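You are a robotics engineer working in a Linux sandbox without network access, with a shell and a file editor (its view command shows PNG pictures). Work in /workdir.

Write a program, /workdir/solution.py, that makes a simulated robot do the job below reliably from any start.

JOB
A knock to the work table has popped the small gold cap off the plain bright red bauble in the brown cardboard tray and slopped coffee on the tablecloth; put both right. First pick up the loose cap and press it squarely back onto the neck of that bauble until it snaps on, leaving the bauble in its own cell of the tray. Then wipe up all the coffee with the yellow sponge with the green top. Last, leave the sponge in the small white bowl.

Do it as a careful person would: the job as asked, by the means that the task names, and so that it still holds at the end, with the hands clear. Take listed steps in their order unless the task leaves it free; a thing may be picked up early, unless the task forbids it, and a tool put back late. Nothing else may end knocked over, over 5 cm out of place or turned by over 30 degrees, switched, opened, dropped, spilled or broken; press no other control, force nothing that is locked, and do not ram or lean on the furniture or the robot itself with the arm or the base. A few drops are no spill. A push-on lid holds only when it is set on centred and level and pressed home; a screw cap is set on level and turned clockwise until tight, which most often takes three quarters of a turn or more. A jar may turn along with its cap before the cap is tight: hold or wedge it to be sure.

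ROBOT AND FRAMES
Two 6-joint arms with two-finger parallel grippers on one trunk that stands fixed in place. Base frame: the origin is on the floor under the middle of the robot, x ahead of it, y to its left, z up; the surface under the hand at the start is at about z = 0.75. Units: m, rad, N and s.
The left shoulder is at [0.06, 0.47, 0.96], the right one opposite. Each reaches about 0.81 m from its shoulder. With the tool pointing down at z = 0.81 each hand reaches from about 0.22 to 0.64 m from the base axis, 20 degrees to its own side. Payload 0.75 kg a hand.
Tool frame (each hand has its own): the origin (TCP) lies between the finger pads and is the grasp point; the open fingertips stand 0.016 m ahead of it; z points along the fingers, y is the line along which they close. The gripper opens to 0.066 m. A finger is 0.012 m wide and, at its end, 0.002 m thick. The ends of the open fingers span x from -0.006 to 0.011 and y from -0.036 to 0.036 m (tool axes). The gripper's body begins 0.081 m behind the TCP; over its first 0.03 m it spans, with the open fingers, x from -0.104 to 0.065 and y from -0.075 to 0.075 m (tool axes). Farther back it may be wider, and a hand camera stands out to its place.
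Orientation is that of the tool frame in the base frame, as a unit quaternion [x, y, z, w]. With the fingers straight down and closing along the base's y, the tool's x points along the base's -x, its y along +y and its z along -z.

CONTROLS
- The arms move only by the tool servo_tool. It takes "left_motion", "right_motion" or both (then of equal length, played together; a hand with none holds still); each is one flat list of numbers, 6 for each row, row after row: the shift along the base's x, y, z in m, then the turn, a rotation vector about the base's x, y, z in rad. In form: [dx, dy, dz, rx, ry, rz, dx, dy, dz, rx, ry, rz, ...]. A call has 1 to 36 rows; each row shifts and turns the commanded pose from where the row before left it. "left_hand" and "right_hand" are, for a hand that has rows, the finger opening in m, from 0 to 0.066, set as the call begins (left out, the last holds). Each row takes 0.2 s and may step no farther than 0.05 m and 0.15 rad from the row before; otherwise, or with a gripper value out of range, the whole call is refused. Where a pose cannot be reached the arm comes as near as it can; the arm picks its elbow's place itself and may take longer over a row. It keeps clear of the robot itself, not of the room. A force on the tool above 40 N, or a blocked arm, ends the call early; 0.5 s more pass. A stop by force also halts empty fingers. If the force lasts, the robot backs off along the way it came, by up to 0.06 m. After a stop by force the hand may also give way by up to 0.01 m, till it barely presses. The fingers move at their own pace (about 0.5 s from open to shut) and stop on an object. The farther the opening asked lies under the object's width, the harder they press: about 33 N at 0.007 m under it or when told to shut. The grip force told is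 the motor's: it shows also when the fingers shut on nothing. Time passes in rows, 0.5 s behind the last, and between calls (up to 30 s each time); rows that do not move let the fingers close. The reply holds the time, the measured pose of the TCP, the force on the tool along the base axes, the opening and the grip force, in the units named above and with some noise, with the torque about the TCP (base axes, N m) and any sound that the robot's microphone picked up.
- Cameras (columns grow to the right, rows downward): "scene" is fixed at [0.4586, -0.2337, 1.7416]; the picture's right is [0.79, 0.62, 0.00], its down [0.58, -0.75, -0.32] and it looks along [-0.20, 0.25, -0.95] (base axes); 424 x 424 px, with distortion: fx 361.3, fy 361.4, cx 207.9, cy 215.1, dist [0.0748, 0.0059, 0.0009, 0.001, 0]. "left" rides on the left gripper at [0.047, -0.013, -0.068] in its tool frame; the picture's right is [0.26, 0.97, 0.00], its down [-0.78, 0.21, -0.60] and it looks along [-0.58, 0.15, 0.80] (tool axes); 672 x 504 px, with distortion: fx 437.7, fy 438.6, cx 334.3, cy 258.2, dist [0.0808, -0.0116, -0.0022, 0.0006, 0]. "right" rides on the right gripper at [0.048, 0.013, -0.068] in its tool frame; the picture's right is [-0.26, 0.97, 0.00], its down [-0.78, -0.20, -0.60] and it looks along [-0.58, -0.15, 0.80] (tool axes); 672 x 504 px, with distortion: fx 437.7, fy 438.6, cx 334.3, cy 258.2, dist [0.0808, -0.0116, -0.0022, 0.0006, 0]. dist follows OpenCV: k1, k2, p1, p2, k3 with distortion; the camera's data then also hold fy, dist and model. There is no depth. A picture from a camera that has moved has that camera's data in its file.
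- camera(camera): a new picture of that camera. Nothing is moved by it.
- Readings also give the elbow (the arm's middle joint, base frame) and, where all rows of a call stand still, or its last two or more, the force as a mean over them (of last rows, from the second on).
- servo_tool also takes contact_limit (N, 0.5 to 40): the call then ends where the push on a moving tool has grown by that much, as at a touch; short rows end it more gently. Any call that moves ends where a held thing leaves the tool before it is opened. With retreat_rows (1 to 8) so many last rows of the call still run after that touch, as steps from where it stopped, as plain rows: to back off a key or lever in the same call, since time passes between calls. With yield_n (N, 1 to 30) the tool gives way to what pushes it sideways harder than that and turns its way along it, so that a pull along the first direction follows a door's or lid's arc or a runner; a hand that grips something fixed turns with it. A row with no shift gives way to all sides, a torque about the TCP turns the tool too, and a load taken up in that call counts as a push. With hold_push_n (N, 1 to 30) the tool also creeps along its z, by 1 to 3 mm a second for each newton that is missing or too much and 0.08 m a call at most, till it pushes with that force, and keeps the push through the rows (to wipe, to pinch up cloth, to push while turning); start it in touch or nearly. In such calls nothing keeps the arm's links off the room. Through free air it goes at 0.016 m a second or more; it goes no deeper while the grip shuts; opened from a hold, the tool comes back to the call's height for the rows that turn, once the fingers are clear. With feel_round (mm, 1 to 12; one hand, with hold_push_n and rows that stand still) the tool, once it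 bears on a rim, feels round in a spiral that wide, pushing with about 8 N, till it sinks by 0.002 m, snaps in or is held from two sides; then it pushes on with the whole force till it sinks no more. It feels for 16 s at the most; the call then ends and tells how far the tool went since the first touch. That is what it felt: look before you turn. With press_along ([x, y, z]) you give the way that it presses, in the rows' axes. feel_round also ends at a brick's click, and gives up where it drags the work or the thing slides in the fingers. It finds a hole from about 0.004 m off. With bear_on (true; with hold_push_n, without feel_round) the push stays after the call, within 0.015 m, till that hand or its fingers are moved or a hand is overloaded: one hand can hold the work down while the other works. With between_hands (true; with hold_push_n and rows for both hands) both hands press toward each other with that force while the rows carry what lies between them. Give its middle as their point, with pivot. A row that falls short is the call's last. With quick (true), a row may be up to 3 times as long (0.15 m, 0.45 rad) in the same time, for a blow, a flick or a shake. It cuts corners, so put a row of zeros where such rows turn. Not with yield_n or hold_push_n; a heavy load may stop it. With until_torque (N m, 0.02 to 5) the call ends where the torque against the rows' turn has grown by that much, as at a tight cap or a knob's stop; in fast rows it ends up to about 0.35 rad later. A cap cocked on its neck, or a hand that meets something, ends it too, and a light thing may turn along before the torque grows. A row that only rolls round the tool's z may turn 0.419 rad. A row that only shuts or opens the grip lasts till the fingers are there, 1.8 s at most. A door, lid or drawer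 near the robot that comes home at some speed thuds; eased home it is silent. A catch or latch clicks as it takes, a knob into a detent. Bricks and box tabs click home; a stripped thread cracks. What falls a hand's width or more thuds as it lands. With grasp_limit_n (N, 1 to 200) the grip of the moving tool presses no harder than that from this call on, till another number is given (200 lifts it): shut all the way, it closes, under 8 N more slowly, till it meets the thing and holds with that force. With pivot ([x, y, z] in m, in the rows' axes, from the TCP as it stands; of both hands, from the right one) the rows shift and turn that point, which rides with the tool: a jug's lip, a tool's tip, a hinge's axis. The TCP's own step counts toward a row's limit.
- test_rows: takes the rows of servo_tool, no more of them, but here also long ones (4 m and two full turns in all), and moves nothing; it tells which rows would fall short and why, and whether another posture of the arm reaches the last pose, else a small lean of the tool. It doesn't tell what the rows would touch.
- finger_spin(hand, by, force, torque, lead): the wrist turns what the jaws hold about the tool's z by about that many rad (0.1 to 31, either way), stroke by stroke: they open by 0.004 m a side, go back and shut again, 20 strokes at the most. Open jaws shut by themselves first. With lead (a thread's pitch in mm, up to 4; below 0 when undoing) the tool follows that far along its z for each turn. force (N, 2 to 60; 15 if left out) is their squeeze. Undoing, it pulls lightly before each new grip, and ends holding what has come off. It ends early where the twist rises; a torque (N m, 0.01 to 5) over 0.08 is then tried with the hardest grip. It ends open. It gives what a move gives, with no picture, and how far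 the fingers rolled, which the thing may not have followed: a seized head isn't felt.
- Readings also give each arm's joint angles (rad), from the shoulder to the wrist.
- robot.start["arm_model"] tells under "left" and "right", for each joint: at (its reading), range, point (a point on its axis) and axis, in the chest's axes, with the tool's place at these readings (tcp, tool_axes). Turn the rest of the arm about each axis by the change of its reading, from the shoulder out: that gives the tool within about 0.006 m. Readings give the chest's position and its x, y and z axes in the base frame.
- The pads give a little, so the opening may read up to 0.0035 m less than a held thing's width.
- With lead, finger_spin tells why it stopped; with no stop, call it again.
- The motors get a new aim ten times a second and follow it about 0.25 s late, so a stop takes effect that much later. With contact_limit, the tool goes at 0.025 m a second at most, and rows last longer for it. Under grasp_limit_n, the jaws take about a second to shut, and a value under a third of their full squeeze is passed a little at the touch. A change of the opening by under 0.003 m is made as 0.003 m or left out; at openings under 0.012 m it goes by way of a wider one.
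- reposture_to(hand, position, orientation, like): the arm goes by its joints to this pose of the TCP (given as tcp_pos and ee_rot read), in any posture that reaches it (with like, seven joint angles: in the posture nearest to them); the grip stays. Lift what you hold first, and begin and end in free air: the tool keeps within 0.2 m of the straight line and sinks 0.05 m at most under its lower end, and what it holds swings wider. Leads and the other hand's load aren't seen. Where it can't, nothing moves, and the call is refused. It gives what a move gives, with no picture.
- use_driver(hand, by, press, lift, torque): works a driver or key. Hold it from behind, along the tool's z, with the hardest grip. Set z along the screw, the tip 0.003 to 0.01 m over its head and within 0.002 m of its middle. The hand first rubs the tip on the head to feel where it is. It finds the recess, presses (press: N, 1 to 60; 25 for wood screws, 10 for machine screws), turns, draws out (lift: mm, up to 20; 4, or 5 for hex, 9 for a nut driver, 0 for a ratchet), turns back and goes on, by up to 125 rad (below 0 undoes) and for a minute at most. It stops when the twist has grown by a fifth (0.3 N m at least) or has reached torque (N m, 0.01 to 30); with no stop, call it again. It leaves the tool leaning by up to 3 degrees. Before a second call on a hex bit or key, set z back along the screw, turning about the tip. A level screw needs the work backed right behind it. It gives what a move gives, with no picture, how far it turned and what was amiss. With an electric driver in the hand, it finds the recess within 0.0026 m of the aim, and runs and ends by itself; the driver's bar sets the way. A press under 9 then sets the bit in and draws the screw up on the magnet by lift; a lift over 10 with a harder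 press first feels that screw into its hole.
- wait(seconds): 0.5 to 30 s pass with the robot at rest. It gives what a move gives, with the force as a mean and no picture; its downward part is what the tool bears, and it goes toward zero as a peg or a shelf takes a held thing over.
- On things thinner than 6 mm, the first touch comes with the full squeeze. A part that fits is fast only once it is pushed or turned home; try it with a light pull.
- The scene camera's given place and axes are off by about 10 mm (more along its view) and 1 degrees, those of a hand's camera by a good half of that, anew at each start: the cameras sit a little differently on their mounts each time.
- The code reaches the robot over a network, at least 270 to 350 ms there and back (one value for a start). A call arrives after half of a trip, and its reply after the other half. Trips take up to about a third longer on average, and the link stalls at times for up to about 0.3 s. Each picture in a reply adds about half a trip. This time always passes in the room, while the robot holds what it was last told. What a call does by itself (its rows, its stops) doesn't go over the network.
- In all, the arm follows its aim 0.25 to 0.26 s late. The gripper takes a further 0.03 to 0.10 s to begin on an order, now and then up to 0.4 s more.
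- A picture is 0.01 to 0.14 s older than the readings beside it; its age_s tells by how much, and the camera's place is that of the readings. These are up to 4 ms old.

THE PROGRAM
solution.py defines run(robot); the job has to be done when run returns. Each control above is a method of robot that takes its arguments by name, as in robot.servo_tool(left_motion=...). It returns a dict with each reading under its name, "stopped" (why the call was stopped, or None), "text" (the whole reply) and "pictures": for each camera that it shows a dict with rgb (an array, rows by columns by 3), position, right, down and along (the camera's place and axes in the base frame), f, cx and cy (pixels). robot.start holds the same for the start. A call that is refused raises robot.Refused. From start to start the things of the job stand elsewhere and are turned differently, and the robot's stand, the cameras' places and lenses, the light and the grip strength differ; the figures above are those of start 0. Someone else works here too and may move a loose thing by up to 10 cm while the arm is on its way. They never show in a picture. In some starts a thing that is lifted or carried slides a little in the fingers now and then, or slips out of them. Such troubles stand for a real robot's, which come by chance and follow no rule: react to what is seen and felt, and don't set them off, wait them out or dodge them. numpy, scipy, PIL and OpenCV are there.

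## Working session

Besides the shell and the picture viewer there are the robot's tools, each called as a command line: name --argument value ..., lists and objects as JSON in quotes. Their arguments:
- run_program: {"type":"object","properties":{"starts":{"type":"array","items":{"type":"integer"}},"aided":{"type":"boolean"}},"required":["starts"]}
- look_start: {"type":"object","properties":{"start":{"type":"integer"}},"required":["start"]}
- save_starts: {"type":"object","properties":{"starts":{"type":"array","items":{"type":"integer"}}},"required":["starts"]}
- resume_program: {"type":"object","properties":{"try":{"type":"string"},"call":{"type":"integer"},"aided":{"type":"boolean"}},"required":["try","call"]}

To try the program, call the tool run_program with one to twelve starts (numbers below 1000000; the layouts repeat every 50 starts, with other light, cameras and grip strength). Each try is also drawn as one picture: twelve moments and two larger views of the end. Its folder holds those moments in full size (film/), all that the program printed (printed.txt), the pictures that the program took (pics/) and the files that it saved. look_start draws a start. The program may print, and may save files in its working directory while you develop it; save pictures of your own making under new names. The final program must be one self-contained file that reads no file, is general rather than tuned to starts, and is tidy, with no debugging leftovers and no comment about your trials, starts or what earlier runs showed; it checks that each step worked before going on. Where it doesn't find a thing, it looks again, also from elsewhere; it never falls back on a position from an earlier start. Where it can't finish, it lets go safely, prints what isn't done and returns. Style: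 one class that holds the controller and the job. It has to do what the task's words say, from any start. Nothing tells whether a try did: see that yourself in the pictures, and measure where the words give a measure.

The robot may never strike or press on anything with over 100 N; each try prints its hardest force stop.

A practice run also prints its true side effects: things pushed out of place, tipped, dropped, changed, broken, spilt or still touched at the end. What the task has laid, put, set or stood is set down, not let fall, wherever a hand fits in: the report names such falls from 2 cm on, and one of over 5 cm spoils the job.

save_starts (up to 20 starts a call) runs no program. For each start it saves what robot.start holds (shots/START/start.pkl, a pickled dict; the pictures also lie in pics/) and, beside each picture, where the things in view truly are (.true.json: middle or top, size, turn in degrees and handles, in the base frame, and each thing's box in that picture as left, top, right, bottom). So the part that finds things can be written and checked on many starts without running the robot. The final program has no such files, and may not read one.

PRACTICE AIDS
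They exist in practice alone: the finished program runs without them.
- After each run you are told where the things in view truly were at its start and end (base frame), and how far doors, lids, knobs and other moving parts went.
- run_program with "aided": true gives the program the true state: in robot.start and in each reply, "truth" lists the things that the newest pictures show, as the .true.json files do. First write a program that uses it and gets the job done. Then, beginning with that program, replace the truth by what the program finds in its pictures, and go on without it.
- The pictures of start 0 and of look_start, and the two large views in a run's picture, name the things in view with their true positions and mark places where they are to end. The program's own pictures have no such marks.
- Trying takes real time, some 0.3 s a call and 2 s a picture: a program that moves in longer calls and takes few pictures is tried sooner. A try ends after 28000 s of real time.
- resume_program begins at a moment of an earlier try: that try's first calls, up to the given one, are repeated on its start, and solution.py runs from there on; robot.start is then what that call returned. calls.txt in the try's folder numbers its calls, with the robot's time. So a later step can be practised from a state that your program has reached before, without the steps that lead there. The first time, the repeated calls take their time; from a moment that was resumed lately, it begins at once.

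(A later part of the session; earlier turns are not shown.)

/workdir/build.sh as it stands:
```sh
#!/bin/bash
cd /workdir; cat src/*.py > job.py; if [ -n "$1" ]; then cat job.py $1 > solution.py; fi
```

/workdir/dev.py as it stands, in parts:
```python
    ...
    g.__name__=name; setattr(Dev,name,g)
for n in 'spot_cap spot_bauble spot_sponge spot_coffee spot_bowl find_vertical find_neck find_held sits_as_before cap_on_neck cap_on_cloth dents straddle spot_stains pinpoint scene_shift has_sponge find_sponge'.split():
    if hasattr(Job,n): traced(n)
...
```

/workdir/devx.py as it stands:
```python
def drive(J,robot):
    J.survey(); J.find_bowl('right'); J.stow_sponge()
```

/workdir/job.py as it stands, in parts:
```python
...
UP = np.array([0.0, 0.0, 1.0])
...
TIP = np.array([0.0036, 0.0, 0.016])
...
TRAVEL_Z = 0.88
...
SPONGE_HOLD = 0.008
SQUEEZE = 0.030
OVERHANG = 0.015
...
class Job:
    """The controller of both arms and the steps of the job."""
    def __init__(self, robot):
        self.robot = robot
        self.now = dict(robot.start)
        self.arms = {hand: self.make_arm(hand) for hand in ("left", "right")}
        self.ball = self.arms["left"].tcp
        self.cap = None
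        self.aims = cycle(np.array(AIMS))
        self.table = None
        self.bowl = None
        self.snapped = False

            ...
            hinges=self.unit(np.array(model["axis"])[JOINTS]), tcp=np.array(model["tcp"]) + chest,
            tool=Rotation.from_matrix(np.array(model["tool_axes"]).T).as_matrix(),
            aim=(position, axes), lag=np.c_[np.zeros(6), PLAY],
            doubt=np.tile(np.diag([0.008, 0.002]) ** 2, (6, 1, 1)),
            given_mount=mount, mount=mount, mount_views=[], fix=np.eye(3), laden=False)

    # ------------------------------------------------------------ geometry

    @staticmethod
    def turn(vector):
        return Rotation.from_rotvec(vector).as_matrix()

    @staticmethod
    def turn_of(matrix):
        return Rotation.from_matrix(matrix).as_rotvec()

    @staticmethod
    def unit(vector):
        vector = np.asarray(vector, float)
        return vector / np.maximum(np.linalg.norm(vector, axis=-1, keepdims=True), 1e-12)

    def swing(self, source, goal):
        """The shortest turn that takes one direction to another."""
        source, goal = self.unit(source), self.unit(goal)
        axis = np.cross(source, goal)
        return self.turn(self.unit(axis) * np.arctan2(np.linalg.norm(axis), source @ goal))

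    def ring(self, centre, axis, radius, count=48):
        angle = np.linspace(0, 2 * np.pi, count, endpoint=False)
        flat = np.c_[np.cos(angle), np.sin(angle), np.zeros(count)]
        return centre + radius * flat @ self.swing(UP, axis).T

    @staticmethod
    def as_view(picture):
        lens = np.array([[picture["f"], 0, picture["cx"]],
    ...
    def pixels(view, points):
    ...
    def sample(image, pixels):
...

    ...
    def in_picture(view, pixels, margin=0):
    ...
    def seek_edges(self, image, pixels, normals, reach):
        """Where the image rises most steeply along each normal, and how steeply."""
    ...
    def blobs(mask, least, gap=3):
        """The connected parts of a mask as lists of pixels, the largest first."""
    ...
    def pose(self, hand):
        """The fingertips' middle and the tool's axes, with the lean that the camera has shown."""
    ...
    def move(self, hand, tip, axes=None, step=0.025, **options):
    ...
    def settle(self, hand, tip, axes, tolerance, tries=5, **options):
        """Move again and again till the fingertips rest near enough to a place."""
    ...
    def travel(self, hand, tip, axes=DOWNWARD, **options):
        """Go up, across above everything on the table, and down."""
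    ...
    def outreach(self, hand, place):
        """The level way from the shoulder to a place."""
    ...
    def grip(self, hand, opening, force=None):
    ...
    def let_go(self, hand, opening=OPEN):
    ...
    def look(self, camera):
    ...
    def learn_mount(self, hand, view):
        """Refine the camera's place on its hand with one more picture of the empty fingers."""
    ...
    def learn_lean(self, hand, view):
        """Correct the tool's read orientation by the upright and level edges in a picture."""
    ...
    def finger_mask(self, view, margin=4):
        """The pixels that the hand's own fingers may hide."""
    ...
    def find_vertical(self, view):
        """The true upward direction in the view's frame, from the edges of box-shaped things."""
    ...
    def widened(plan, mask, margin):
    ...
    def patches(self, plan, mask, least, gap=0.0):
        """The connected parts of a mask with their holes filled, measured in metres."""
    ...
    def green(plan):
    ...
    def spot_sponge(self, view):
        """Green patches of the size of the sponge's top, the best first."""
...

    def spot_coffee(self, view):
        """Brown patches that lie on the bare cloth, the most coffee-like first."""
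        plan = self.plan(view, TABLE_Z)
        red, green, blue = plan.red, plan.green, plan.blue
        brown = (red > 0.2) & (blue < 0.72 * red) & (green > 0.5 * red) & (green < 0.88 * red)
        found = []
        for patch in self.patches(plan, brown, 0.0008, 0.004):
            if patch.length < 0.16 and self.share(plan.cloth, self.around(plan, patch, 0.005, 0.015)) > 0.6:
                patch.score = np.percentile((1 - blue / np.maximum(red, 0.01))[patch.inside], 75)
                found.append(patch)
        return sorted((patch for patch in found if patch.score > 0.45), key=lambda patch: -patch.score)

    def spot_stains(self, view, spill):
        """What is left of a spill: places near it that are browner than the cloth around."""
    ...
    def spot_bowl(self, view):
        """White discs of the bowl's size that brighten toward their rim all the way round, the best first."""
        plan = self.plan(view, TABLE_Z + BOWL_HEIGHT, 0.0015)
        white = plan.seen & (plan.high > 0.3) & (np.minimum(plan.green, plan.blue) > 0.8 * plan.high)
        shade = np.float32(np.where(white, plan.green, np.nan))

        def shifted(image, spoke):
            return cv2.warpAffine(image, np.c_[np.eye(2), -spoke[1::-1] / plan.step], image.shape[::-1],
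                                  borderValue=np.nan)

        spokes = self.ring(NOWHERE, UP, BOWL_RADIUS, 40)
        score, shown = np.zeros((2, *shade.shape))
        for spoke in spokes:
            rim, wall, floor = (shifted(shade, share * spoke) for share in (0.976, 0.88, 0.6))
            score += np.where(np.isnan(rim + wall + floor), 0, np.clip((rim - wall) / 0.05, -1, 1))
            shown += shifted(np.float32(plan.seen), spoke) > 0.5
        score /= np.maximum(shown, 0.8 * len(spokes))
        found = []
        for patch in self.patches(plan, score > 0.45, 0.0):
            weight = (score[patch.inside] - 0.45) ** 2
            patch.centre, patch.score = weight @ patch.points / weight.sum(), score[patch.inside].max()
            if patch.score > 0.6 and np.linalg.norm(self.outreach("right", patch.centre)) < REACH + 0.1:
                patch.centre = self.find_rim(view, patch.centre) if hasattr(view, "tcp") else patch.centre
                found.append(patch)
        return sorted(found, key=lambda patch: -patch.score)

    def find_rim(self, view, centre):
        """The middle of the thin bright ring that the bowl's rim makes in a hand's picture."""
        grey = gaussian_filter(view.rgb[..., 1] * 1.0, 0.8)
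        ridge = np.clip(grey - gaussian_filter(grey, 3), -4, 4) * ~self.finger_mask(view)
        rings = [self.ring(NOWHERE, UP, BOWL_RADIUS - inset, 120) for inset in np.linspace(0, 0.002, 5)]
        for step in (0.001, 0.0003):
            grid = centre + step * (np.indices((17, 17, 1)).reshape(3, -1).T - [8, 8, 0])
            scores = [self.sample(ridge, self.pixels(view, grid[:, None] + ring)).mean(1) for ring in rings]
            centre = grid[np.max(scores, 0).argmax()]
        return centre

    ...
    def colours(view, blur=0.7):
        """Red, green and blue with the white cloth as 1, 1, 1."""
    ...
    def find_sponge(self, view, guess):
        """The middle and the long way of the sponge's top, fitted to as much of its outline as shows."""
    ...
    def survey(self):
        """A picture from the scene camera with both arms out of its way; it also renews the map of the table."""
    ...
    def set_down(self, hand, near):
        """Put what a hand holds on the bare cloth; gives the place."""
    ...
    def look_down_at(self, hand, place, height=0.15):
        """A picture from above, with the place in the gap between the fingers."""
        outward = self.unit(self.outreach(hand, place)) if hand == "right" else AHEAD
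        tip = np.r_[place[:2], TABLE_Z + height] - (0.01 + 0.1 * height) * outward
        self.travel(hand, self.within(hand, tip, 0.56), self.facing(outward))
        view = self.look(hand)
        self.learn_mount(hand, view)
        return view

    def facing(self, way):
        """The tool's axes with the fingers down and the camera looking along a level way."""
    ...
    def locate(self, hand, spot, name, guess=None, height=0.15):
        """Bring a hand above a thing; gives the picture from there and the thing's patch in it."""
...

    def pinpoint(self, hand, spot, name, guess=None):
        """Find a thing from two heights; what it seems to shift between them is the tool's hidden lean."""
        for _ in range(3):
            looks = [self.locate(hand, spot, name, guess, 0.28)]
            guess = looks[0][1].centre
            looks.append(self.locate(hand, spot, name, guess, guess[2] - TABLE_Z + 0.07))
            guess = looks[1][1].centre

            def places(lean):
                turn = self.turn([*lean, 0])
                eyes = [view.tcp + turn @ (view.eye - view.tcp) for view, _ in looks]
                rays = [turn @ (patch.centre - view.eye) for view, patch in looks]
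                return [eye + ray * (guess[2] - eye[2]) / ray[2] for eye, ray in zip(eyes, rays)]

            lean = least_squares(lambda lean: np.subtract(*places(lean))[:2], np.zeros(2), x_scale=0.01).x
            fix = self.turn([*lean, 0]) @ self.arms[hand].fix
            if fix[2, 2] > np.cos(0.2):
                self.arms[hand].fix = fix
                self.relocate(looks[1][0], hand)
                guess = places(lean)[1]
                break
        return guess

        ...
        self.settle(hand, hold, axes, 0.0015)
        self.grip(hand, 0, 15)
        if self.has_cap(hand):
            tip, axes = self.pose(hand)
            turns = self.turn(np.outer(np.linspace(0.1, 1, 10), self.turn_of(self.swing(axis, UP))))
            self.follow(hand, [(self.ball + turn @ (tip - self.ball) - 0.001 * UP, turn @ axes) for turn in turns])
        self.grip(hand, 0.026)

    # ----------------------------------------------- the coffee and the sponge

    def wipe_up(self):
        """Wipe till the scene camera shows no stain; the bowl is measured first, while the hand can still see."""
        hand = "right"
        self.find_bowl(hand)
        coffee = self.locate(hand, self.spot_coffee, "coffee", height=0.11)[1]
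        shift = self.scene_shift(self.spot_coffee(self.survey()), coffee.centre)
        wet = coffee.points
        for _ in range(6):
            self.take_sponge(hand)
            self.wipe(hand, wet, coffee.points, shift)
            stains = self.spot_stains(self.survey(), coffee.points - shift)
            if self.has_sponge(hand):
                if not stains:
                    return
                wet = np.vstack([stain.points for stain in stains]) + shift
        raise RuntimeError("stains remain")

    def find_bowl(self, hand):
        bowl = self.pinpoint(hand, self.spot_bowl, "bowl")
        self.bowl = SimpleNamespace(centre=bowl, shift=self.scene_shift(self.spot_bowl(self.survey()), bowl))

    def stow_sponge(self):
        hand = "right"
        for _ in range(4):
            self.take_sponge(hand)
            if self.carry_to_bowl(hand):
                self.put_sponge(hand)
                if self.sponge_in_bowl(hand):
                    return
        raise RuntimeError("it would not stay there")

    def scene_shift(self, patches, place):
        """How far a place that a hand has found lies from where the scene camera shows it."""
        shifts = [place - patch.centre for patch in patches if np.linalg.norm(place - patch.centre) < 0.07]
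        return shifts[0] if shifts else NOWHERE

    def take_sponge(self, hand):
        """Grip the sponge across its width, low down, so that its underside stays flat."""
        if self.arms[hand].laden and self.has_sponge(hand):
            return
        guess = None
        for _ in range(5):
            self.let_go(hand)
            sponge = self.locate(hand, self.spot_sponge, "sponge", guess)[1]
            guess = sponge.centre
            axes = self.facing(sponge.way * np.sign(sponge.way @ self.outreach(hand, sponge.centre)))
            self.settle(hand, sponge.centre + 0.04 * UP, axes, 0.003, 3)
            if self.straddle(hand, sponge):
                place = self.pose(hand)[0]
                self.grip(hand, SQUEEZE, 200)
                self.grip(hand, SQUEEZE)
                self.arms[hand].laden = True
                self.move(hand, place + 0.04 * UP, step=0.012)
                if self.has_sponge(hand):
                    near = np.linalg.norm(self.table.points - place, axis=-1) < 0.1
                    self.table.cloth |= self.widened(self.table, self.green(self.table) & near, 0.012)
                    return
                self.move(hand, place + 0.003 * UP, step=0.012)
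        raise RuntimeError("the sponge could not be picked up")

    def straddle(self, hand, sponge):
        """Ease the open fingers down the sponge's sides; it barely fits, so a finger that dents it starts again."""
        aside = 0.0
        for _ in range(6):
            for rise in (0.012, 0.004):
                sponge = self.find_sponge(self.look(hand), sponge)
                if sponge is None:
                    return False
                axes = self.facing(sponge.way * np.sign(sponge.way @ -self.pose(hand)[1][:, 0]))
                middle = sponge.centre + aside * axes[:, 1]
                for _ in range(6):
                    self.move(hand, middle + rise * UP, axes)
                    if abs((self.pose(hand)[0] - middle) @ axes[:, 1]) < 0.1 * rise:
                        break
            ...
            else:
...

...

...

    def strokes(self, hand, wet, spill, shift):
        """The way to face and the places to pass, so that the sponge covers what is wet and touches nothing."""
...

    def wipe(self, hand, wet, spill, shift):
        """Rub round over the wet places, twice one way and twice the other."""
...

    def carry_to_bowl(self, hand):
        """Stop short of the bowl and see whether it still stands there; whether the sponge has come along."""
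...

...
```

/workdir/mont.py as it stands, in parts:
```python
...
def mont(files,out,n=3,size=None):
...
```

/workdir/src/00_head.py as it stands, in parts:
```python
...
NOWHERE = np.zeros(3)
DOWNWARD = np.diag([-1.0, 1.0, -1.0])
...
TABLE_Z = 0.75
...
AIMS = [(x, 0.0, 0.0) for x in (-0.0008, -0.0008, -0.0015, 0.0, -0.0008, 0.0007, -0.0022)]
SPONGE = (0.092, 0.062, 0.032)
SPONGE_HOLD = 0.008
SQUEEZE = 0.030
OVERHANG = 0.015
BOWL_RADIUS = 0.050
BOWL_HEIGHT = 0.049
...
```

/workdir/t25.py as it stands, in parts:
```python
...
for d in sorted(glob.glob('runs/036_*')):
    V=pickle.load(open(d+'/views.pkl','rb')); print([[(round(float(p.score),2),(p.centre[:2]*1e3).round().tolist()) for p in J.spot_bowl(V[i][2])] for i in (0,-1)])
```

```bash
cd /workdir && cat > t26.py <<'EOF'
import pickle,numpy as np,job,glob,re
from job import *
np.set_printoptions(precision=1,suppress=True,linewidth=200)
J=job.Job.__new__(job.Job); J.arms={'right':SimpleNamespace(points=np.array([[0,0,0],[.06,-.47,.96]]))}
def outline(self,L,W,r=0.008):
    a=np.linspace(-1,1,15)[:,None]
    pts=[np.c_[a*(L/2-r),np.full_like(a,-W/2)],np.c_[np.full_like(a,L/2),a*(W/2-r)],np.c_[-a*(L/2-r),np.full_like(a,W/2)],np.c_[np.full_like(a,-L/2),-a*(W/2-r)]]
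    n=np.repeat([[0,-1],[1,0],[0,1],[-1,0]],15,0)
    return np.c_[np.vstack(pts),np.zeros(60)],np.c_[n,np.zeros(60)]
def pnp(self,view,g):
    light=np.log(gaussian_filter(view.rgb[...,0]+5.0,1.0)); fingers=self.finger_mask(view)*1.0
    frame=self.turn(np.arctan2(g.way[1],g.way[0])*UP)
    def model(x):
        p,n=outline(self,0.093*(1+x[6]),0.0633); F=self.turn(x[3:6])@frame
        s=self.pixels(view,g.centre+x[:3]+p@F.T)
        t=self.unit(self.pixels(view,g.centre+x[:3]+(p+1e-4*np.cross(UP,n))@F.T)-s); nn=t[:,::-1]*[1,-1]
        nn*=np.sign(np.sum(nn*(s-s.mean(0)),1))[:,None]
        return s,nn
    x=np.zeros(7)
    for reach in (20,8,3):
        s,n=model(x); e,st=self.seek_edges(light,s,n,reach)
        ok=(st>0.15)&self.in_picture(view,e,4)&(self.sample(fingers,e)==0)
        f=least_squares(lambda x:np.r_[np.sum((model(x)[0]-e)*n,1)[ok],x[3:5]*0.3,x[6]*10],x,loss='soft_l1',f_scale=.3,x_scale=[.001]*3+[.01]*4); x=f.x
    return x,ok.reshape(4,15).sum(1),np.median(np.abs(f.fun))
def deg(view,up):
    fix=view.tool@view.read_tool.T
    return np.degrees(J.turn_of(J.swing(up,UP)@fix))[:2]
for d in sorted(glob.glob('runs/039_*')+glob.glob('runs/038_*12[17]')+glob.glob('runs/036_*1[134][567]')):
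    V=pickle.load(open(d+'/views.pkl','rb')); n=0; print(d)
    for i,(c,t,v) in enumerate(V):
        if c!='right' or v.opening<.06: continue
        z=(v.tcp+v.tool@TIP)[2]
        if z<0.81 : break
        fv=J.find_vertical(v); o='  %d z%.2f fix %s'%(i,z,deg(v,UP))
        if fv: o+=' vert %s d%.3f'%(deg(v,fv.up),fv.doubt)
        g=J.spot_sponge(v)
        if not g and z<.83: g=[J.find_sponge(v,last)]
        if g and g[0] and np.linalg.norm((g[0].centre-v.tcp)[:2])<.07:
            last=g[0]; x,k,m=pnp(J,v,g[0]); o+=' pnp %s dz %.1f L %.1f %s %.2f'%(deg(v,J.turn(x[3:6])@UP),x[2]*1e3,93*(1+x[6]),k,m)
        print(o)
EOF
./build.sh; python t26.py
```

```text
runs/036_start117
  15 z1.02 fix [0. 0.] vert [-0.8 -3.2] d0.004
  16 z0.87 fix [-1.7 -1.9] vert [-0.5 -2.9] d0.005
  19 z0.85 fix [-1.7 -1.9] vert [ 0.4 -3.2] d0.006
  22 z0.90 fix [-1.7 -1.9] vert [ 0.1 -3.4] d0.004 pnp [-0.2 -3.5] dz 3.1 L 92.1 [15 15  8  9] 0.04
  23 z0.82 fix [-1.7 -1.9] vert [ 2.4 -2.9] d0.007 pnp [ 0.2 -2.8] dz 1.7 L 93.0 [14 15 11  0] 0.05
runs/036_start136
  13 z1.03 fix [0. 0.] vert [-0.8  1.2] d0.006
  14 z0.87 fix [-1.7  1.9] vert [-1.   0.9] d0.008
  17 z0.85 fix [-1.7  1.9] vert [-1.   0.9] d0.007
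  20 z0.90 fix [-1.7  1.9] vert [-0.6  1.1] d0.005 pnp [-0.8  1.1] dz 5.2 L 91.3 [15 15 15 15] 0.06
  21 z0.82 fix [-1.7  1.9] vert [-0.7  2.1] d0.018 pnp [-0.7  0.9] dz 0.9 L 93.0 [15 15 12  0] 0.04
runs/036_start137
  21 z1.03 fix [0. 0.] vert [-2.9 -0.2] d0.010
  23 z1.03 fix [0. 0.] vert [-2.4 -0.6] d0.010
  24 z0.96 fix [0. 0.] vert [-1.5 -2.7] d0.005
  25 z1.01 fix [0. 0.] vert [-1.6 -2. ] d0.002
  26 z0.98 fix [0. 0.] vert [-1.7 -2.3] d0.004
  27 z0.97 fix [0. 0.] vert [-2.  -1.8] d0.003
  28 z0.97 fix [0. 0.] vert [-2.  -1.6] d0.006
  29 z1.03 fix [0. 0.] vert [-2.4 -1.3] d0.006
  30 z0.87 fix [-3.5 -1.8] vert [-1.8 -1.5] d0.005
  33 z0.85 fix [-3.5 -1.8] vert [-1.6 -1.6] d0.006
  36 z0.90 fix [-3.5 -1.8] vert [-1.8 -1.7] d0.006 pnp [-1.6 -2.1] dz 2.8 L 92.9 [11 15 15  1] 0.04
  37 z0.82 fix [-3.5 -1.8] vert [-5.4 -1.9] d0.009 pnp [-1.4 -1.6] dz 2.5 L 93.0 [15 15 12  0] 0.04
runs/036_start145
  12 z1.02 fix [0. 0.] vert [-1.1  0.1] d0.005
  13 z0.87 fix [-1.1  1.5] vert [-1.   0.3] d0.007
  16 z0.85 fix [-1.1  1.5] vert [-1.1 -0. ] d0.006
  19 z0.90 fix [-1.1  1.5] vert [-1.1  0.2] d0.006 pnp [-1. -0.] dz 2.2 L 93.1 [15 15 13  8] 0.04
  20 z0.82 fix [-1.1  1.5] vert [-0.9 -0. ] d0.010 pnp [-0.9 -0.1] dz 1.6 L 93.0 [15 15 13  0] 0.04
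runs/038_start121
  2 z1.03 fix [0. 0.] vert [-1.   0.6] d0.006
  3 z0.87 fix [-1.7  0.1] vert [-1.1  0.4] d0.012
  6 z0.90 fix [-1.7  0.1] vert [-0.5  0.4] d0.004 pnp [-0.9  0.6] dz 2.8 L 91.9 [15 15 15 15] 0.05
  7 z0.82 fix [-1.7  0.1] vert [-4.7 -1.6] d0.009 pnp [-0.6  0.9] dz -0.2 L 93.4 [15 15 14  2] 0.06
runs/038_start127
  2 z1.03 fix [0. 0.] vert [-0.8 -1.2] d0.006
  3 z0.87 fix [-1.  -2.2] vert [-0.6 -1.2] d0.010
  6 z0.90 fix [-1.  -2.2] vert [-0.7 -1.1] d0.006 pnp [-0.8 -1.6] dz 4.4 L 91.4 [15 15 15 15] 0.10
  7 z0.82 fix [-1.  -2.2] vert [-0.4 -0.7] d0.011 pnp [-0.3 -0.6] dz 0.7 L 93.0 [13  0 15 15] 0.06
runs/039_start118
  2 z1.02 fix [0. 0.] vert [-0.1 -2.4] d0.005
  3 z1.03 fix [0. 0.] vert [-0.  -2.2] d0.004
  4 z0.87 fix [-0.1 -2.6] vert [-0.1 -2.3] d0.005
  7 z0.90 fix [-0.1 -2.6] vert [ 0.1 -2.6] d0.005 pnp [ 0.3 -1.8] dz 1.3 L 93.7 [15 11  6 14] 0.04
  8 z0.90 fix [-0.1 -2.6] vert [ 0.3 -2.1] d0.005 pnp [ 0.6 -2. ] dz 1.5 L 92.9 [15 15 11  5] 0.04
  9 z0.82 fix [-0.1 -2.6] vert [ 0.8 -2.3] d0.011 pnp [-0.1 -2.6] dz 98.9 L 93.0 [0 0 0 0] 0.00
runs/039_start122
  2 z1.02 fix [0. 0.] vert [-2.3 -4.5] d0.006
  3 z0.87 fix [-7.9  0. ] vert [-1.8 -3.9] d0.006
  6 z0.90 fix [-7.9  0. ] vert [-0.2 -3.6] d0.005 pnp [ 0.  -3.7] dz 0.5 L 93.0 [10 15 15  5] 0.05
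  7 z0.90 fix [-7.9  0. ] vert [ 0.2 -2.9] d0.007 pnp [-0.7 -4.2] dz -1.3 L 92.5 [12 15 15  6] 0.06
  8 z0.82 fix [-7.9  0. ] vert [ 0.9 -3.4] d0.009 pnp [-0.1 -3.5] dz -2.0 L 93.0 [15 15 13  0] 0.06
runs/039_start138
  2 z1.02 fix [0. 0.] vert [6.4 4.8] d0.009
  3 z0.87 fix [8.5 3.1] vert [5.5 4.9] d0.008
  6 z0.90 fix [8.5 3.1] vert [5.3 2.4] d0.008 pnp [5.3 1.5] dz 4.9 L 92.9 [15 15 15 15] 0.06
  7 z0.82 fix [8.5 3.1] vert [ 3.3 10.7] d0.007 pnp [4.7 1. ] dz 2.0 L 93.8 [15 15 14  3] 0.05
```

```bash
cd /workdir; for s in 118 122 138; do grep -B2 "PUT" runs/039_start$s/log.txt | grep "right" | awk '{printf "%s ",$3}'; echo; done; cat > t27.py <<'EOF'
import pickle,numpy as np,re,cv2
from mont import mont
ims=[]
for s in (118,122,138):
    L=open(f'runs/039_start{s}/log.txt').read(); L=L[L.index('> put_sponge'):]
    idx=[int(x) for x in re.findall(r'look (\d+) right',L)]
    V=pickle.load(open(f'runs/039_start{s}/views.pkl','rb'))
    ims+=[V[i][2].rgb[...,::-1].copy() for i in (idx[0],idx[1],idx[-2],idx[-1])]
mont(ims,'tmp/a.png',4,(480,360))
EOF
python t27.py
```

```text
19 21 23 25 27 29 
32 34 36 38 40 42 44 
18 20 22 24 26 28 
```

View /workdir/tmp/a.png

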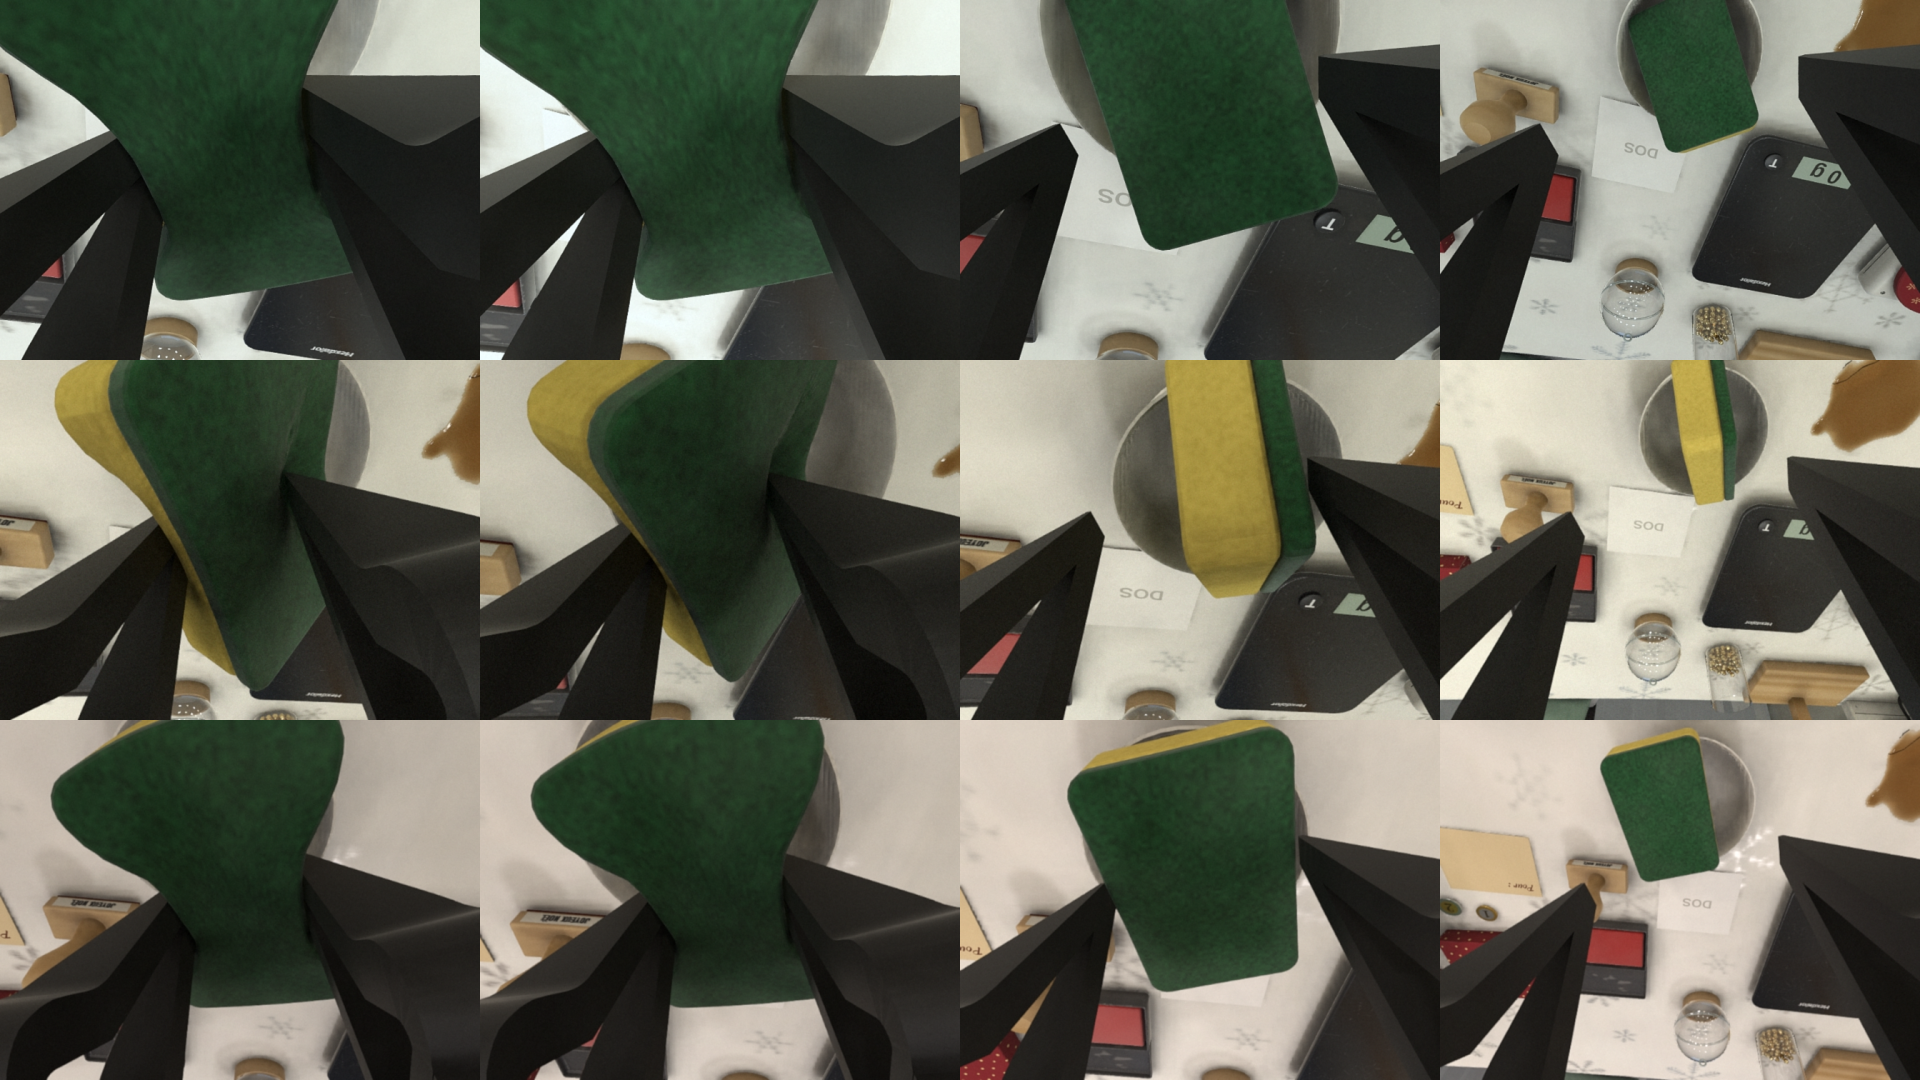

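```bash
cd /workdir && cat > src/34_sponge_fit.py <<'EOF'
    def find_sponge(self, view, guess):
        """The middle and the axes of the sponge's top, fitted to as much of its outline as shows."""
        hidden = self.finger_mask(view)
        spot = self.pixels(view, guess.centre)
        parts = self.blobs(self.is_green(*self.colours(view, 1.2)) & ~hidden, 1500, 7)
        if not parts:
            return None
        top = np.zeros(hidden.shape, np.uint8)
        top[tuple(min(parts, key=lambda part: np.linalg.norm(part - spot, axis=1).min()).astype(int).T[::-1])] = 1
        outline = max(cv2.findContours(top, cv2.RETR_EXTERNAL, cv2.CHAIN_APPROX_NONE)[0], key=len)[::3, 0] * 1.0
        clear = self.sample(gaussian_filter(hidden * 1.0, 3), outline) < 0.01
        rays = self.rays(view, outline)[clear & self.in_picture(view, outline, 4)]
        level = self.facing(guess.way) @ DOWNWARD

        def misfit(change):
            centre, axes = guess.centre + change[:3], self.turn(change[3:]) @ level
            points = view.eye + rays * ((centre - view.eye) @ axes[:, 2] / (rays @ axes[:, 2]))[:, None]
            beyond = np.abs((points - centre) @ axes)[:, :2] - np.array(SPONGE[:2]) / 2 + SPONGE_CORNER
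            gap = np.linalg.norm(np.maximum(beyond, 0), axis=1) + np.minimum(beyond.max(1), 0) - SPONGE_CORNER
            return np.r_[gap / 0.0003, change[3:5] / 0.2]

        if len(rays) < 60:
            return None
        change = np.zeros(6)
        for loss in ("soft_l1", "cauchy"):
            change = least_squares(misfit, change, loss=loss, x_scale=[0.001] * 3 + [0.02] * 3).x
        if np.mean(np.abs(misfit(change)) < 3) < 0.6:
            return None
        axes = self.turn(change[3:]) @ level
        return SimpleNamespace(centre=guess.centre + change[:3], way=axes[:, 0], up=axes[:, 2])

    def dents(self, view, top):
        """How deeply each finger bends the outline of the sponge's top, on the tool's -y and +y side."""
        along, across = np.arange(-0.030, 0.0301, 0.002), np.arange(0.018, 0.042, 0.0002)
        spine = top + along[:, None, None] * view.tool[:, 0]
        light = np.log(gaussian_filter(view.rgb[..., 0] + 5.0, 1.0))
        fingers = self.finger_mask(view) * 1.0
        depths = np.zeros(2)
        for finger, side in enumerate((-1, 1)):
            spots = self.pixels(view, spine + side * across[:, None] * view.tool[:, 1])
            slope = np.gradient(self.sample(light, spots), axis=1)
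            peak = (slope > np.maximum(0.5 * slope.max(1, keepdims=True), 0.1)).argmax(1)
            edge = spots[np.arange(len(along)), peak]
            shows = (peak > 0) & self.in_picture(view, edge, 3) & (self.sample(fingers, edge) == 0)
            ends, near = shows & (np.abs(along) > 0.019), shows & (np.abs(along) < 0.015)
            if ends.sum() >= 4 and near.any():
                line = np.polyval(np.polyfit(along[ends], across[peak][ends], 1), along)
                depths[finger] = np.mean((line - across[peak])[near])
        return depths

    def find_rim(self, view, guess):
        """The middle of the thin bright ring that the bowl's rim makes, seen from close by."""
        grey = gaussian_filter(view.rgb[..., 1] * 1.0, 1.5)
        ridge = np.clip(grey - gaussian_filter(grey, 5), -4, 4) * ~self.finger_mask(view)
        places = guess + (np.indices((37, 37, 15)).reshape(3, -1).T - [18, 18, 7]) * [0.001, 0.001, 0.002]
        spots = self.pixels(view, places[:, None] + self.ring(NOWHERE, UP, BOWL_RADIUS - 0.0008, 90))
        scores = np.mean(self.sample(ridge, spots) * self.in_picture(view, spots), axis=1)
        return SimpleNamespace(centre=places[scores.argmax()], score=scores.max())

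EOF
python - <<'EOF'
p='src/25_plan.py'; s=open(p).read()
a=s.index('    def find_rim(self, view, centre):'); s=s[:a]
s=s.replace('''                patch.centre = self.find_rim(view, patch.centre) if hasattr(view, "tcp") else patch.centre
''','')
a=s.index('    @staticmethod\n    def green(plan):'); b=s.index('    def spot_coffee(')
s=s[:a]+'''    @staticmethod
    def is_green(red, green, blue):
        return (green > 0.05) & (green > 1.3 * red) & (green > 1.12 * blue)

    @staticmethod
    def is_yellow(red, green, blue):
        return (green > 0.2) & (green > 0.75 * red) & (green < 1.05 * red) & (blue < 0.5 * green)

    def spot_sponge(self, view):
        """Green patches of the size of the sponge's top, lying on the cloth or on the bowl, the best first."""
        found = []
        for floor in (TABLE_Z, TABLE_Z + BOWL_HEIGHT):
            plan = self.plan(view, floor + SPONGE[2])
            found += self.patches(plan, self.is_green(plan.red, plan.green, plan.blue), 0.003, 0.004)
        for patch in found:
            patch.score = -np.hypot(patch.length - SPONGE[0], patch.width - SPONGE[1])
        return sorted((patch for patch in found if patch.score > -0.02), key=lambda patch: -patch.score)

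'''+s[b:]
open(p,'w').write(s)
p='src/00_head.py'; s=open(p).read()
s=s.replace("SPONGE = (0.092, 0.062, 0.032)\n","SPONGE = (0.093, 0.0632, 0.032)\nSPONGE_CORNER = 0.008\n").replace("OVERHANG = 0.015","OVERHANG = 0.020")
open(p,'w').write(s)
EOF
./build.sh; cat > t28.py <<'EOF'
import pickle,numpy as np,job,glob,re,time
from job import *
np.set_printoptions(precision=1,suppress=True,linewidth=200)
J=job.Job.__new__(job.Job); J.arms={'right':SimpleNamespace(points=np.array([[0,0,0],[.06,-.47,.96]]))}
def deg(view,up):
    return np.degrees(J.turn_of(J.swing(up,UP)@view.tool@view.read_tool.T))[:2]
for d in sorted(glob.glob('runs/039_*')+glob.glob('runs/038_*1[23][178]')+glob.glob('runs/036_*1[134][57]')):
    V=pickle.load(open(d+'/views.pkl','rb')); n=0; print(d); last=None
    R=[i for i,x in enumerate(V) if x[0]=='right']
    for i in R:
        v=V[i][2]; z=(v.tcp+v.tool@TIP)[2]
        if v.opening<.06 or (n>=4 and i!=R[-1]): continue
        g=J.spot_sponge(v) if z>.86 else [last]
        if not g or not g[0] or np.linalg.norm((g[0].centre-v.tcp)[:2])>.07:
            if i==R[-1]: print('  last: no patch')
            continue
        f=J.find_sponge(v,g[0]); n+=1; last=f or last
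        tr=[t['centre'] for t in v.truth if t['name']=='sponge'][0]
        print('  %d z%.3f guess z %.3f'%(i,z,g[0].centre[2]),f and '%s lean %s tilt %.0f'%((f.centre-tr)*1e3,deg(v,f.up),np.degrees(np.arccos(f.up[2]))),tr[2])
EOF
python t28.py
```

```text
runs/036_start117
  22 z0.896 guess z 0.782 [ -1.8 -11.8  15.5] lean [ 0.7 -3. ] tilt 3 0.766
  23 z0.823 guess z 0.781 [ 1.4 -8.  16.2] lean [ 0.9 -2.9] tilt 3 0.766
  24 z0.795 guess z 0.782 [ 1.8 -7.4 16.6] lean [ 1. -3.] tilt 3 0.766
  25 z0.775 guess z 0.783 [ 3.3 -6.8 15.9] lean [ 0.5 -4.5] tilt 3 0.767
  39 z0.951 guess z 0.782 [-2.7  0.2 13.8] lean [38.2 -0.4] tilt 40 0.802
runs/036_start137
  36 z0.898 guess z 0.782 [-1.4 -5.6 16.1] lean [-1.3 -1.5] tilt 2 0.766
  37 z0.823 guess z 0.782 [-0.4 -3.2 17.2] lean [-1.6 -2.1] tilt 2 0.766
  38 z0.795 guess z 0.783 [-0.4 -2.5 17.1] lean [-1.6 -1.8] tilt 2 0.766
  39 z0.774 guess z 0.783 [-0.8 -1.7 17.3] lean [-0.3 -1.2] tilt 3 0.766
  50 z0.948 guess z 0.831 [-4.2  3.6 12.6] lean [28.7 14.6] tilt 36 0.801
runs/036_start145
  19 z0.895 guess z 0.782 [-4.3  0.9 15.9] lean [-1.6 -0.6] tilt 2 0.766
  20 z0.822 guess z 0.782 [-2.7  1.4 16.2] lean [-0.8 -0.3] tilt 2 0.766
  21 z0.793 guess z 0.782 [-2.   1.5 16.2] lean [-1.  -0.4] tilt 2 0.766
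  22 z0.773 guess z 0.782 [-1.4  1.5 16.2] lean [-1.2 -0.3] tilt 2 0.766
  30 z0.953 guess z 0.831 None 0.8
runs/038_start121
  6 z0.899 guess z 0.782 [-3.3  2.1 14.3] lean [-0.4  0.6] tilt 1 0.766
  7 z0.822 guess z 0.780 [-2.1  1.3 14.6] lean [-0.8  0.4] tilt 1 0.766
  8 z0.795 guess z 0.781 [-1.7  1.1 14.5] lean [-0.8  0.5] tilt 1 0.766
  9 z0.774 guess z 0.780 [-1.4  1.2 14.9] lean [-1.  -0.7] tilt 1 0.766
  38 z0.953 guess z 0.831 None 0.8
runs/038_start127
  6 z0.897 guess z 0.782 [ 1.6 -2.1 15.3] lean [-0.4 -0.1] tilt 2 0.766
  7 z0.822 guess z 0.781 [ 1.6 -3.7 15.5] lean [ 0.2 -0.9] tilt 2 0.766
  8 z0.794 guess z 0.781 [ 1.1 -4.1 15.4] lean [-0.2 -1. ] tilt 1 0.766
  9 z0.774 guess z 0.781 [ 0.6 -4.2 15.5] lean [-0.2 -1. ] tilt 1 0.766
  32 z0.951 guess z 0.831 [-0.9  5.8 12.7] lean [33.9 11.6] tilt 38 0.801
runs/038_start138
  10 z0.899 guess z 0.782 [  4.5 -17.3  12.7] lean [5.7 1.4] tilt 6 0.766
  11 z0.821 guess z 0.779 [-0.1 -7.8 12.6] lean [ 4.  -0.4] tilt 4 0.766
  12 z0.795 guess z 0.779 [-0.3 -2.8 13.7] lean [3.9 0.1] tilt 4 0.766
  13 z0.775 guess z 0.780 [-0.1  0.7 13.8] lean [ 4.6 -0.6] tilt 5 0.766
  38 z0.953 guess z 0.831 [  4.7 -19.9  13.5] lean [6.7 0.9] tilt 7 0.814
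runs/039_start118
  7 z0.898 guess z 0.782 [ 3.1 -5.6 15.5] lean [-0.1 -2. ] tilt 1 0.766
  8 z0.899 guess z 0.782 [ 1.6 -6.7 15.6] lean [ 0.2 -2.5] tilt 0 0.766
  9 z0.822 guess z 0.782 [ 1.3 -5.8 15.8] lean [ 0.9 -2.5] tilt 1 0.766
  10 z0.794 guess z 0.782 [ 1.1 -5.9 16. ] lean [ 0.9 -2.4] tilt 1 0.766
  31 z0.949 guess z 0.831 [ -4.2 -10.   13.1] lean [-17.4  25.7] tilt 33 0.802
runs/039_start122
  6 z0.896 guess z 0.782 [ -8.6 -26.4  13.5] lean [ 0.5 -3.2] tilt 9 0.766
  7 z0.903 guess z 0.782 [-10.2 -25.6  10.7] lean [-0.4 -3.7] tilt 8 0.766
  8 z0.821 guess z 0.777 [ -1.7 -17.3  12.7] lean [-0.3 -3.5] tilt 8 0.766
  9 z0.794 guess z 0.779 [  0.7 -14.3  13.9] lean [-0.3 -3. ] tilt 8 0.766
  last: no patch
runs/039_start138
  6 z0.898 guess z 0.782 [ 3.3  4.9 17.2] lean [5.7 1.8] tilt 3 0.766
  7 z0.822 guess z 0.783 [ 5.   3.1 16.8] lean [4.3 1.4] tilt 5 0.766
  8 z0.792 guess z 0.783 [ 4.6  2.4 16.5] lean [4. 1.] tilt 5 0.766
  9 z0.774 guess z 0.783 [ 4.8  1.2 16.2] lean [0.4 2.5] tilt 8 0.767
  30 z0.953 guess z 0.831 [ 3.2  5.2 13.4] lean [6.4 1.6] tilt 3 0.815
```

```bash
cd /workdir && python - <<'EOF'
p='src/38_seek.py'; s=open(p).read()
s=s[:s.index('    def pinpoint(')]
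s=s.replace('''        self.learn_mount(hand, view)
        return view
''','''        self.learn_mount(hand, view)
        self.learn_lean(hand, view)
        return view
''')
open(p,'w').write(s)
p='src/40_cap.py'; s=open(p).read()
s=s.replace('''        self.cap = None
        self.learn_lean(hand, view)
''','''        self.cap = None
''')
open(p,'w').write(s)

p='src/50_sponge.py'; s=open(p).read()
strokes=s[s.index('    def strokes('):s.index('    def carry_to_bowl(')]
head='''    # ----------------------------------------------- the coffee and the sponge

    def wipe_up(self):
        """Wipe till the scene camera shows no stain; the bowl is measured first, while the hand can still see."""
        hand = "right"
        self.find_bowl(hand)
        coffee = self.locate(hand, self.spot_coffee, "coffee")[1]
        fix = self.arms[hand].fix
        shift = self.scene_shift(self.spot_coffee(self.survey()), coffee.centre)
        wet = coffee.points
        for _ in range(6):
            self.take_sponge(hand)
            self.arms[hand].fix = fix
            self.wipe(hand, wet, coffee.points, shift)
            stains = self.spot_stains(self.survey(), coffee.points - shift)
            if self.has_sponge(hand):
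                if not stains:
                    return
                wet = np.vstack([stain.points for stain in stains]) + shift
        raise RuntimeError("stains remain")

    def stow_sponge(self):
        hand = "right"
        for _ in range(5):
            self.take_sponge(hand)
            if self.carry_to_bowl(hand):
                self.put_sponge(hand)
                if self.sponge_in_bowl(hand):
                    return
        raise RuntimeError("it would not stay there")

    def scene_shift(self, patches, place):
        """How far a place that a hand has found lies from where the scene camera shows it."""
        shifts = [place - patch.centre for patch in patches if np.linalg.norm(place - patch.centre) < 0.07]
        return shifts[0] if shifts else NOWHERE

    def take_sponge(self, hand):
        """Grip the sponge across its width, low down, so that its underside stays flat."""
        arm, guess = self.arms[hand], None
        if arm.laden and self.has_sponge(hand):
            return
        if arm.laden and self.now[hand + "_grip_force"] > 3:
            guess = self.set_down(hand, self.pose(hand)[0])
        for _ in range(5):
            self.let_go(hand)
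            view, patch = self.locate(hand, self.spot_sponge, "sponge", guess)
            guess, sponge = patch.centre, self.find_sponge(view, patch)
            if sponge and self.straddle(hand, sponge):
                place = self.pose(hand)[0]
                self.grip(hand, SQUEEZE, 200)
                self.grip(hand, SQUEEZE)
                arm.laden = True
                self.move(hand, place + 0.04 * UP, step=0.012)
                if self.has_sponge(hand):
                    table = self.table
                    near = np.linalg.norm(table.points - place, axis=-1) < 0.1
                    table.cloth |= self.widened(table, self.is_green(table.red, table.green, table.blue) & near, 0.012)
                    return
                self.move(hand, place + 0.003 * UP, step=0.012)
        raise RuntimeError("the sponge could not be picked up")

    def across_sponge(self, sponge, ahead):
        """The tool's axes for fingers that point at the sponge's top and close across its width."""
        return self.swing(UP, sponge.up) @ self.facing(sponge.way * np.sign(sponge.way @ ahead))

    def straddle(self, hand, sponge):
        """Ease the open fingers down the sponge's sides; it barely fits, so a finger that dents it starts again."""
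        axes = self.across_sponge(sponge, self.outreach(hand, sponge.centre))
        self.settle(hand, sponge.centre + 0.04 * sponge.up, axes, 0.003, 3)
        aside = 0.0
        for _ in range(6):
            for rise in (0.012, 0.004):
                sponge = self.find_sponge(self.look(hand), sponge)
                if sponge is None:
                    return False
                axes = self.across_sponge(sponge, -axes[:, 0])
                middle = sponge.centre + aside * axes[:, 1]
                for _ in range(6):
                    self.move(hand, middle + rise * sponge.up, axes)
                    if abs((self.pose(hand)[0] - middle) @ axes[:, 1]) < 0.1 * rise:
                        break
            for depth, step in ((0.008, 0.003), (SPONGE[2] - SPONGE_HOLD, 0.005)):
                self.move(hand, middle - depth * sponge.up, axes, step, learn=False)
                dented = self.dents(self.look(hand), middle) > 0.0004
                if dented.any():
                    break
            else:
                return True
            aside += 0.0005 * (dented @ [-1, 1])
            self.move(hand, middle + 0.014 * sponge.up, axes, 0.005, learn=False)
        return False

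    def has_sponge(self, hand):
        """Whether the green top, and no yellow side, shows before and behind the fingers, as when it is held flat."""
        view = self.look(hand)
        colours, hidden = self.colours(view, 2), self.finger_mask(view)

        def share(mask, xs, ys):
            points = [(TIP[0] + x, y, TIP[2] + SPONGE_HOLD - SPONGE[2]) for x in xs for y in ys]
            return self.sample(mask * 1.0, self.pixels(view, view.tcp + np.array(points) @ view.tool.T)).mean()

        ends = [share(self.is_green(*colours), end * np.array([0.012, 0.02, 0.028]), (-0.01, 0, 0.01)) for end in (-1, 1)]
        sides = share(self.is_yellow(*colours) & ~hidden, np.linspace(-0.02, 0.02, 21), np.linspace(-0.02, 0.02, 21))
        return min(ends) > 0.7 and sides < 0.02

'''
tail='''    # ------------------------------------------------------------- the bowl

    def find_bowl(self, hand):
        """Measure the bowl from the very posture in which the sponge will be left, for the readings change with it."""
        guess = None
        for _ in range(4):
            guess = self.locate(hand, self.spot_bowl, "bowl", guess)[1].centre
            self.bowl = SimpleNamespace(centre=guess, fix=self.arms[hand].fix)
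            for _ in range(2):
                self.hover_over_bowl(hand)
                rim = self.find_rim(self.look(hand), self.bowl.centre)
                self.bowl.centre = rim.centre
            if rim.score > 0.8:
                break
        self.bowl.shift = self.scene_shift(self.spot_bowl(self.survey()), self.bowl.centre)

    def hover_over_bowl(self, hand):
        """Bring the fingertips above the place where they let the sponge go; gives that place."""
        self.arms[hand].fix = self.bowl.fix
        outward = self.unit(self.outreach(hand, self.bowl.centre))
        seat = self.bowl.centre + OVERHANG * outward + SPONGE_HOLD * UP
        self.travel(hand, seat + 0.04 * UP, self.facing(outward))
        self.settle(hand, seat + 0.016 * UP, self.facing(outward), 0.0015, 4)
        return seat

    def empty_bowls(self, view):
        """Where the scene camera shows an empty bowl not far from the place last known."""
        places = [bowl.centre + self.bowl.shift for bowl in self.spot_bowl(view) if bowl.score > 0.7]
        return [place for place in places if np.linalg.norm(place - self.bowl.centre) < 0.2]

    def carry_to_bowl(self, hand):
        """Stop short of the bowl and see whether it still stands there; whether the sponge has come along."""
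        for _ in range(3):
            outward = self.unit(self.outreach(hand, self.bowl.centre))
            short = np.r_[self.bowl.centre[:2], TRAVEL_Z] - 0.13 * outward
            self.travel(hand, self.beyond(hand, short, 0.24), self.facing(outward))
            places = self.empty_bowls(self.look("scene")) or self.empty_bowls(self.survey())
            if not places or np.linalg.norm(places[0] - self.bowl.centre) < 0.006:
                break
            self.bowl.centre = places[0]
        return self.has_sponge(hand)

    def put_sponge(self, hand):
        """Lay the sponge on the rim, off the middle: it is too long to go in level, but so its inner end sinks in."""
        seat = self.hover_over_bowl(hand)
        self.move(hand, seat, step=0.005)
        self.let_go(hand)
        self.move(hand, seat + 0.03 * UP + 0.75 * (self.bowl.centre - seat) * [1, 1, 0], step=0.004)

    def sponge_in_bowl(self, hand):
        """Whether the sponge lies at the bowl's place with an end sunk in, and no empty bowl stands beside it."""
        view = self.look_down_at(hand, self.bowl.centre)
        plan = self.plan(view, self.bowl.centre[2] + 0.012)
        colours = plan.red, plan.green, plan.blue
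        for patch in self.patches(plan, self.is_green(*colours) | self.is_yellow(*colours), 0.002, 0.004):
            if np.linalg.norm((patch.centre - self.bowl.centre)[:2]) < 0.04:
                top = self.find_sponge(view, patch)
                if top is None or top.up[2] < np.cos(0.3):
                    places = self.empty_bowls(self.survey())
                    return all(np.linalg.norm(place - self.bowl.centre) < 0.03 for place in places)
        return False
'''
open(p,'w').write(head+strokes+tail)
EOF
sed -i "s/pinpoint scene_shift/find_rim scene_shift/" devbase.py; cat devbase.py devall.py devx.py > dev.py; ./build.sh dev.py; cat > t29.py <<'EOF'
import pickle,numpy as np,job,glob,re
from job import *
J=job.Job.__new__(job.Job)
for d in sorted(glob.glob('runs/039_*')+glob.glob('runs/038_*')+glob.glob('runs/036_*')):
    V=pickle.load(open(d+'/views.pkl','rb')); o=[]
    for i,(c,t,v) in enumerate(V):
        if c=='right' and v.opening<.04:
            J.look=lambda h:v; o.append(int(J.has_sponge('right')))
    print(d[5:],o)
EOF
python t29.py
```

```text
036_start117 [1, 1, 1, 1]
036_start118 [1, 1, 1, 1]
036_start127 [1, 1, 1, 1]
036_start136 [1, 1, 1, 1]
036_start137 [1, 1, 1, 1]
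036_start145 [1, 1, 1, 1]
038_start118 [1, 1, 1, 1, 1, 1]
038_start121 [1, 1, 1, 1, 1, 1, 1, 1]
038_start127 [1, 1, 1, 1, 1, 1, 1, 1]
038_start138 [1, 1, 1, 1, 1, 1]
039_start118 [1, 1, 1, 1, 1, 1]
039_start122 [0, 0, 0, 0, 0, 0, 0]
039_start138 [1, 1, 1, 1, 1, 1]
```

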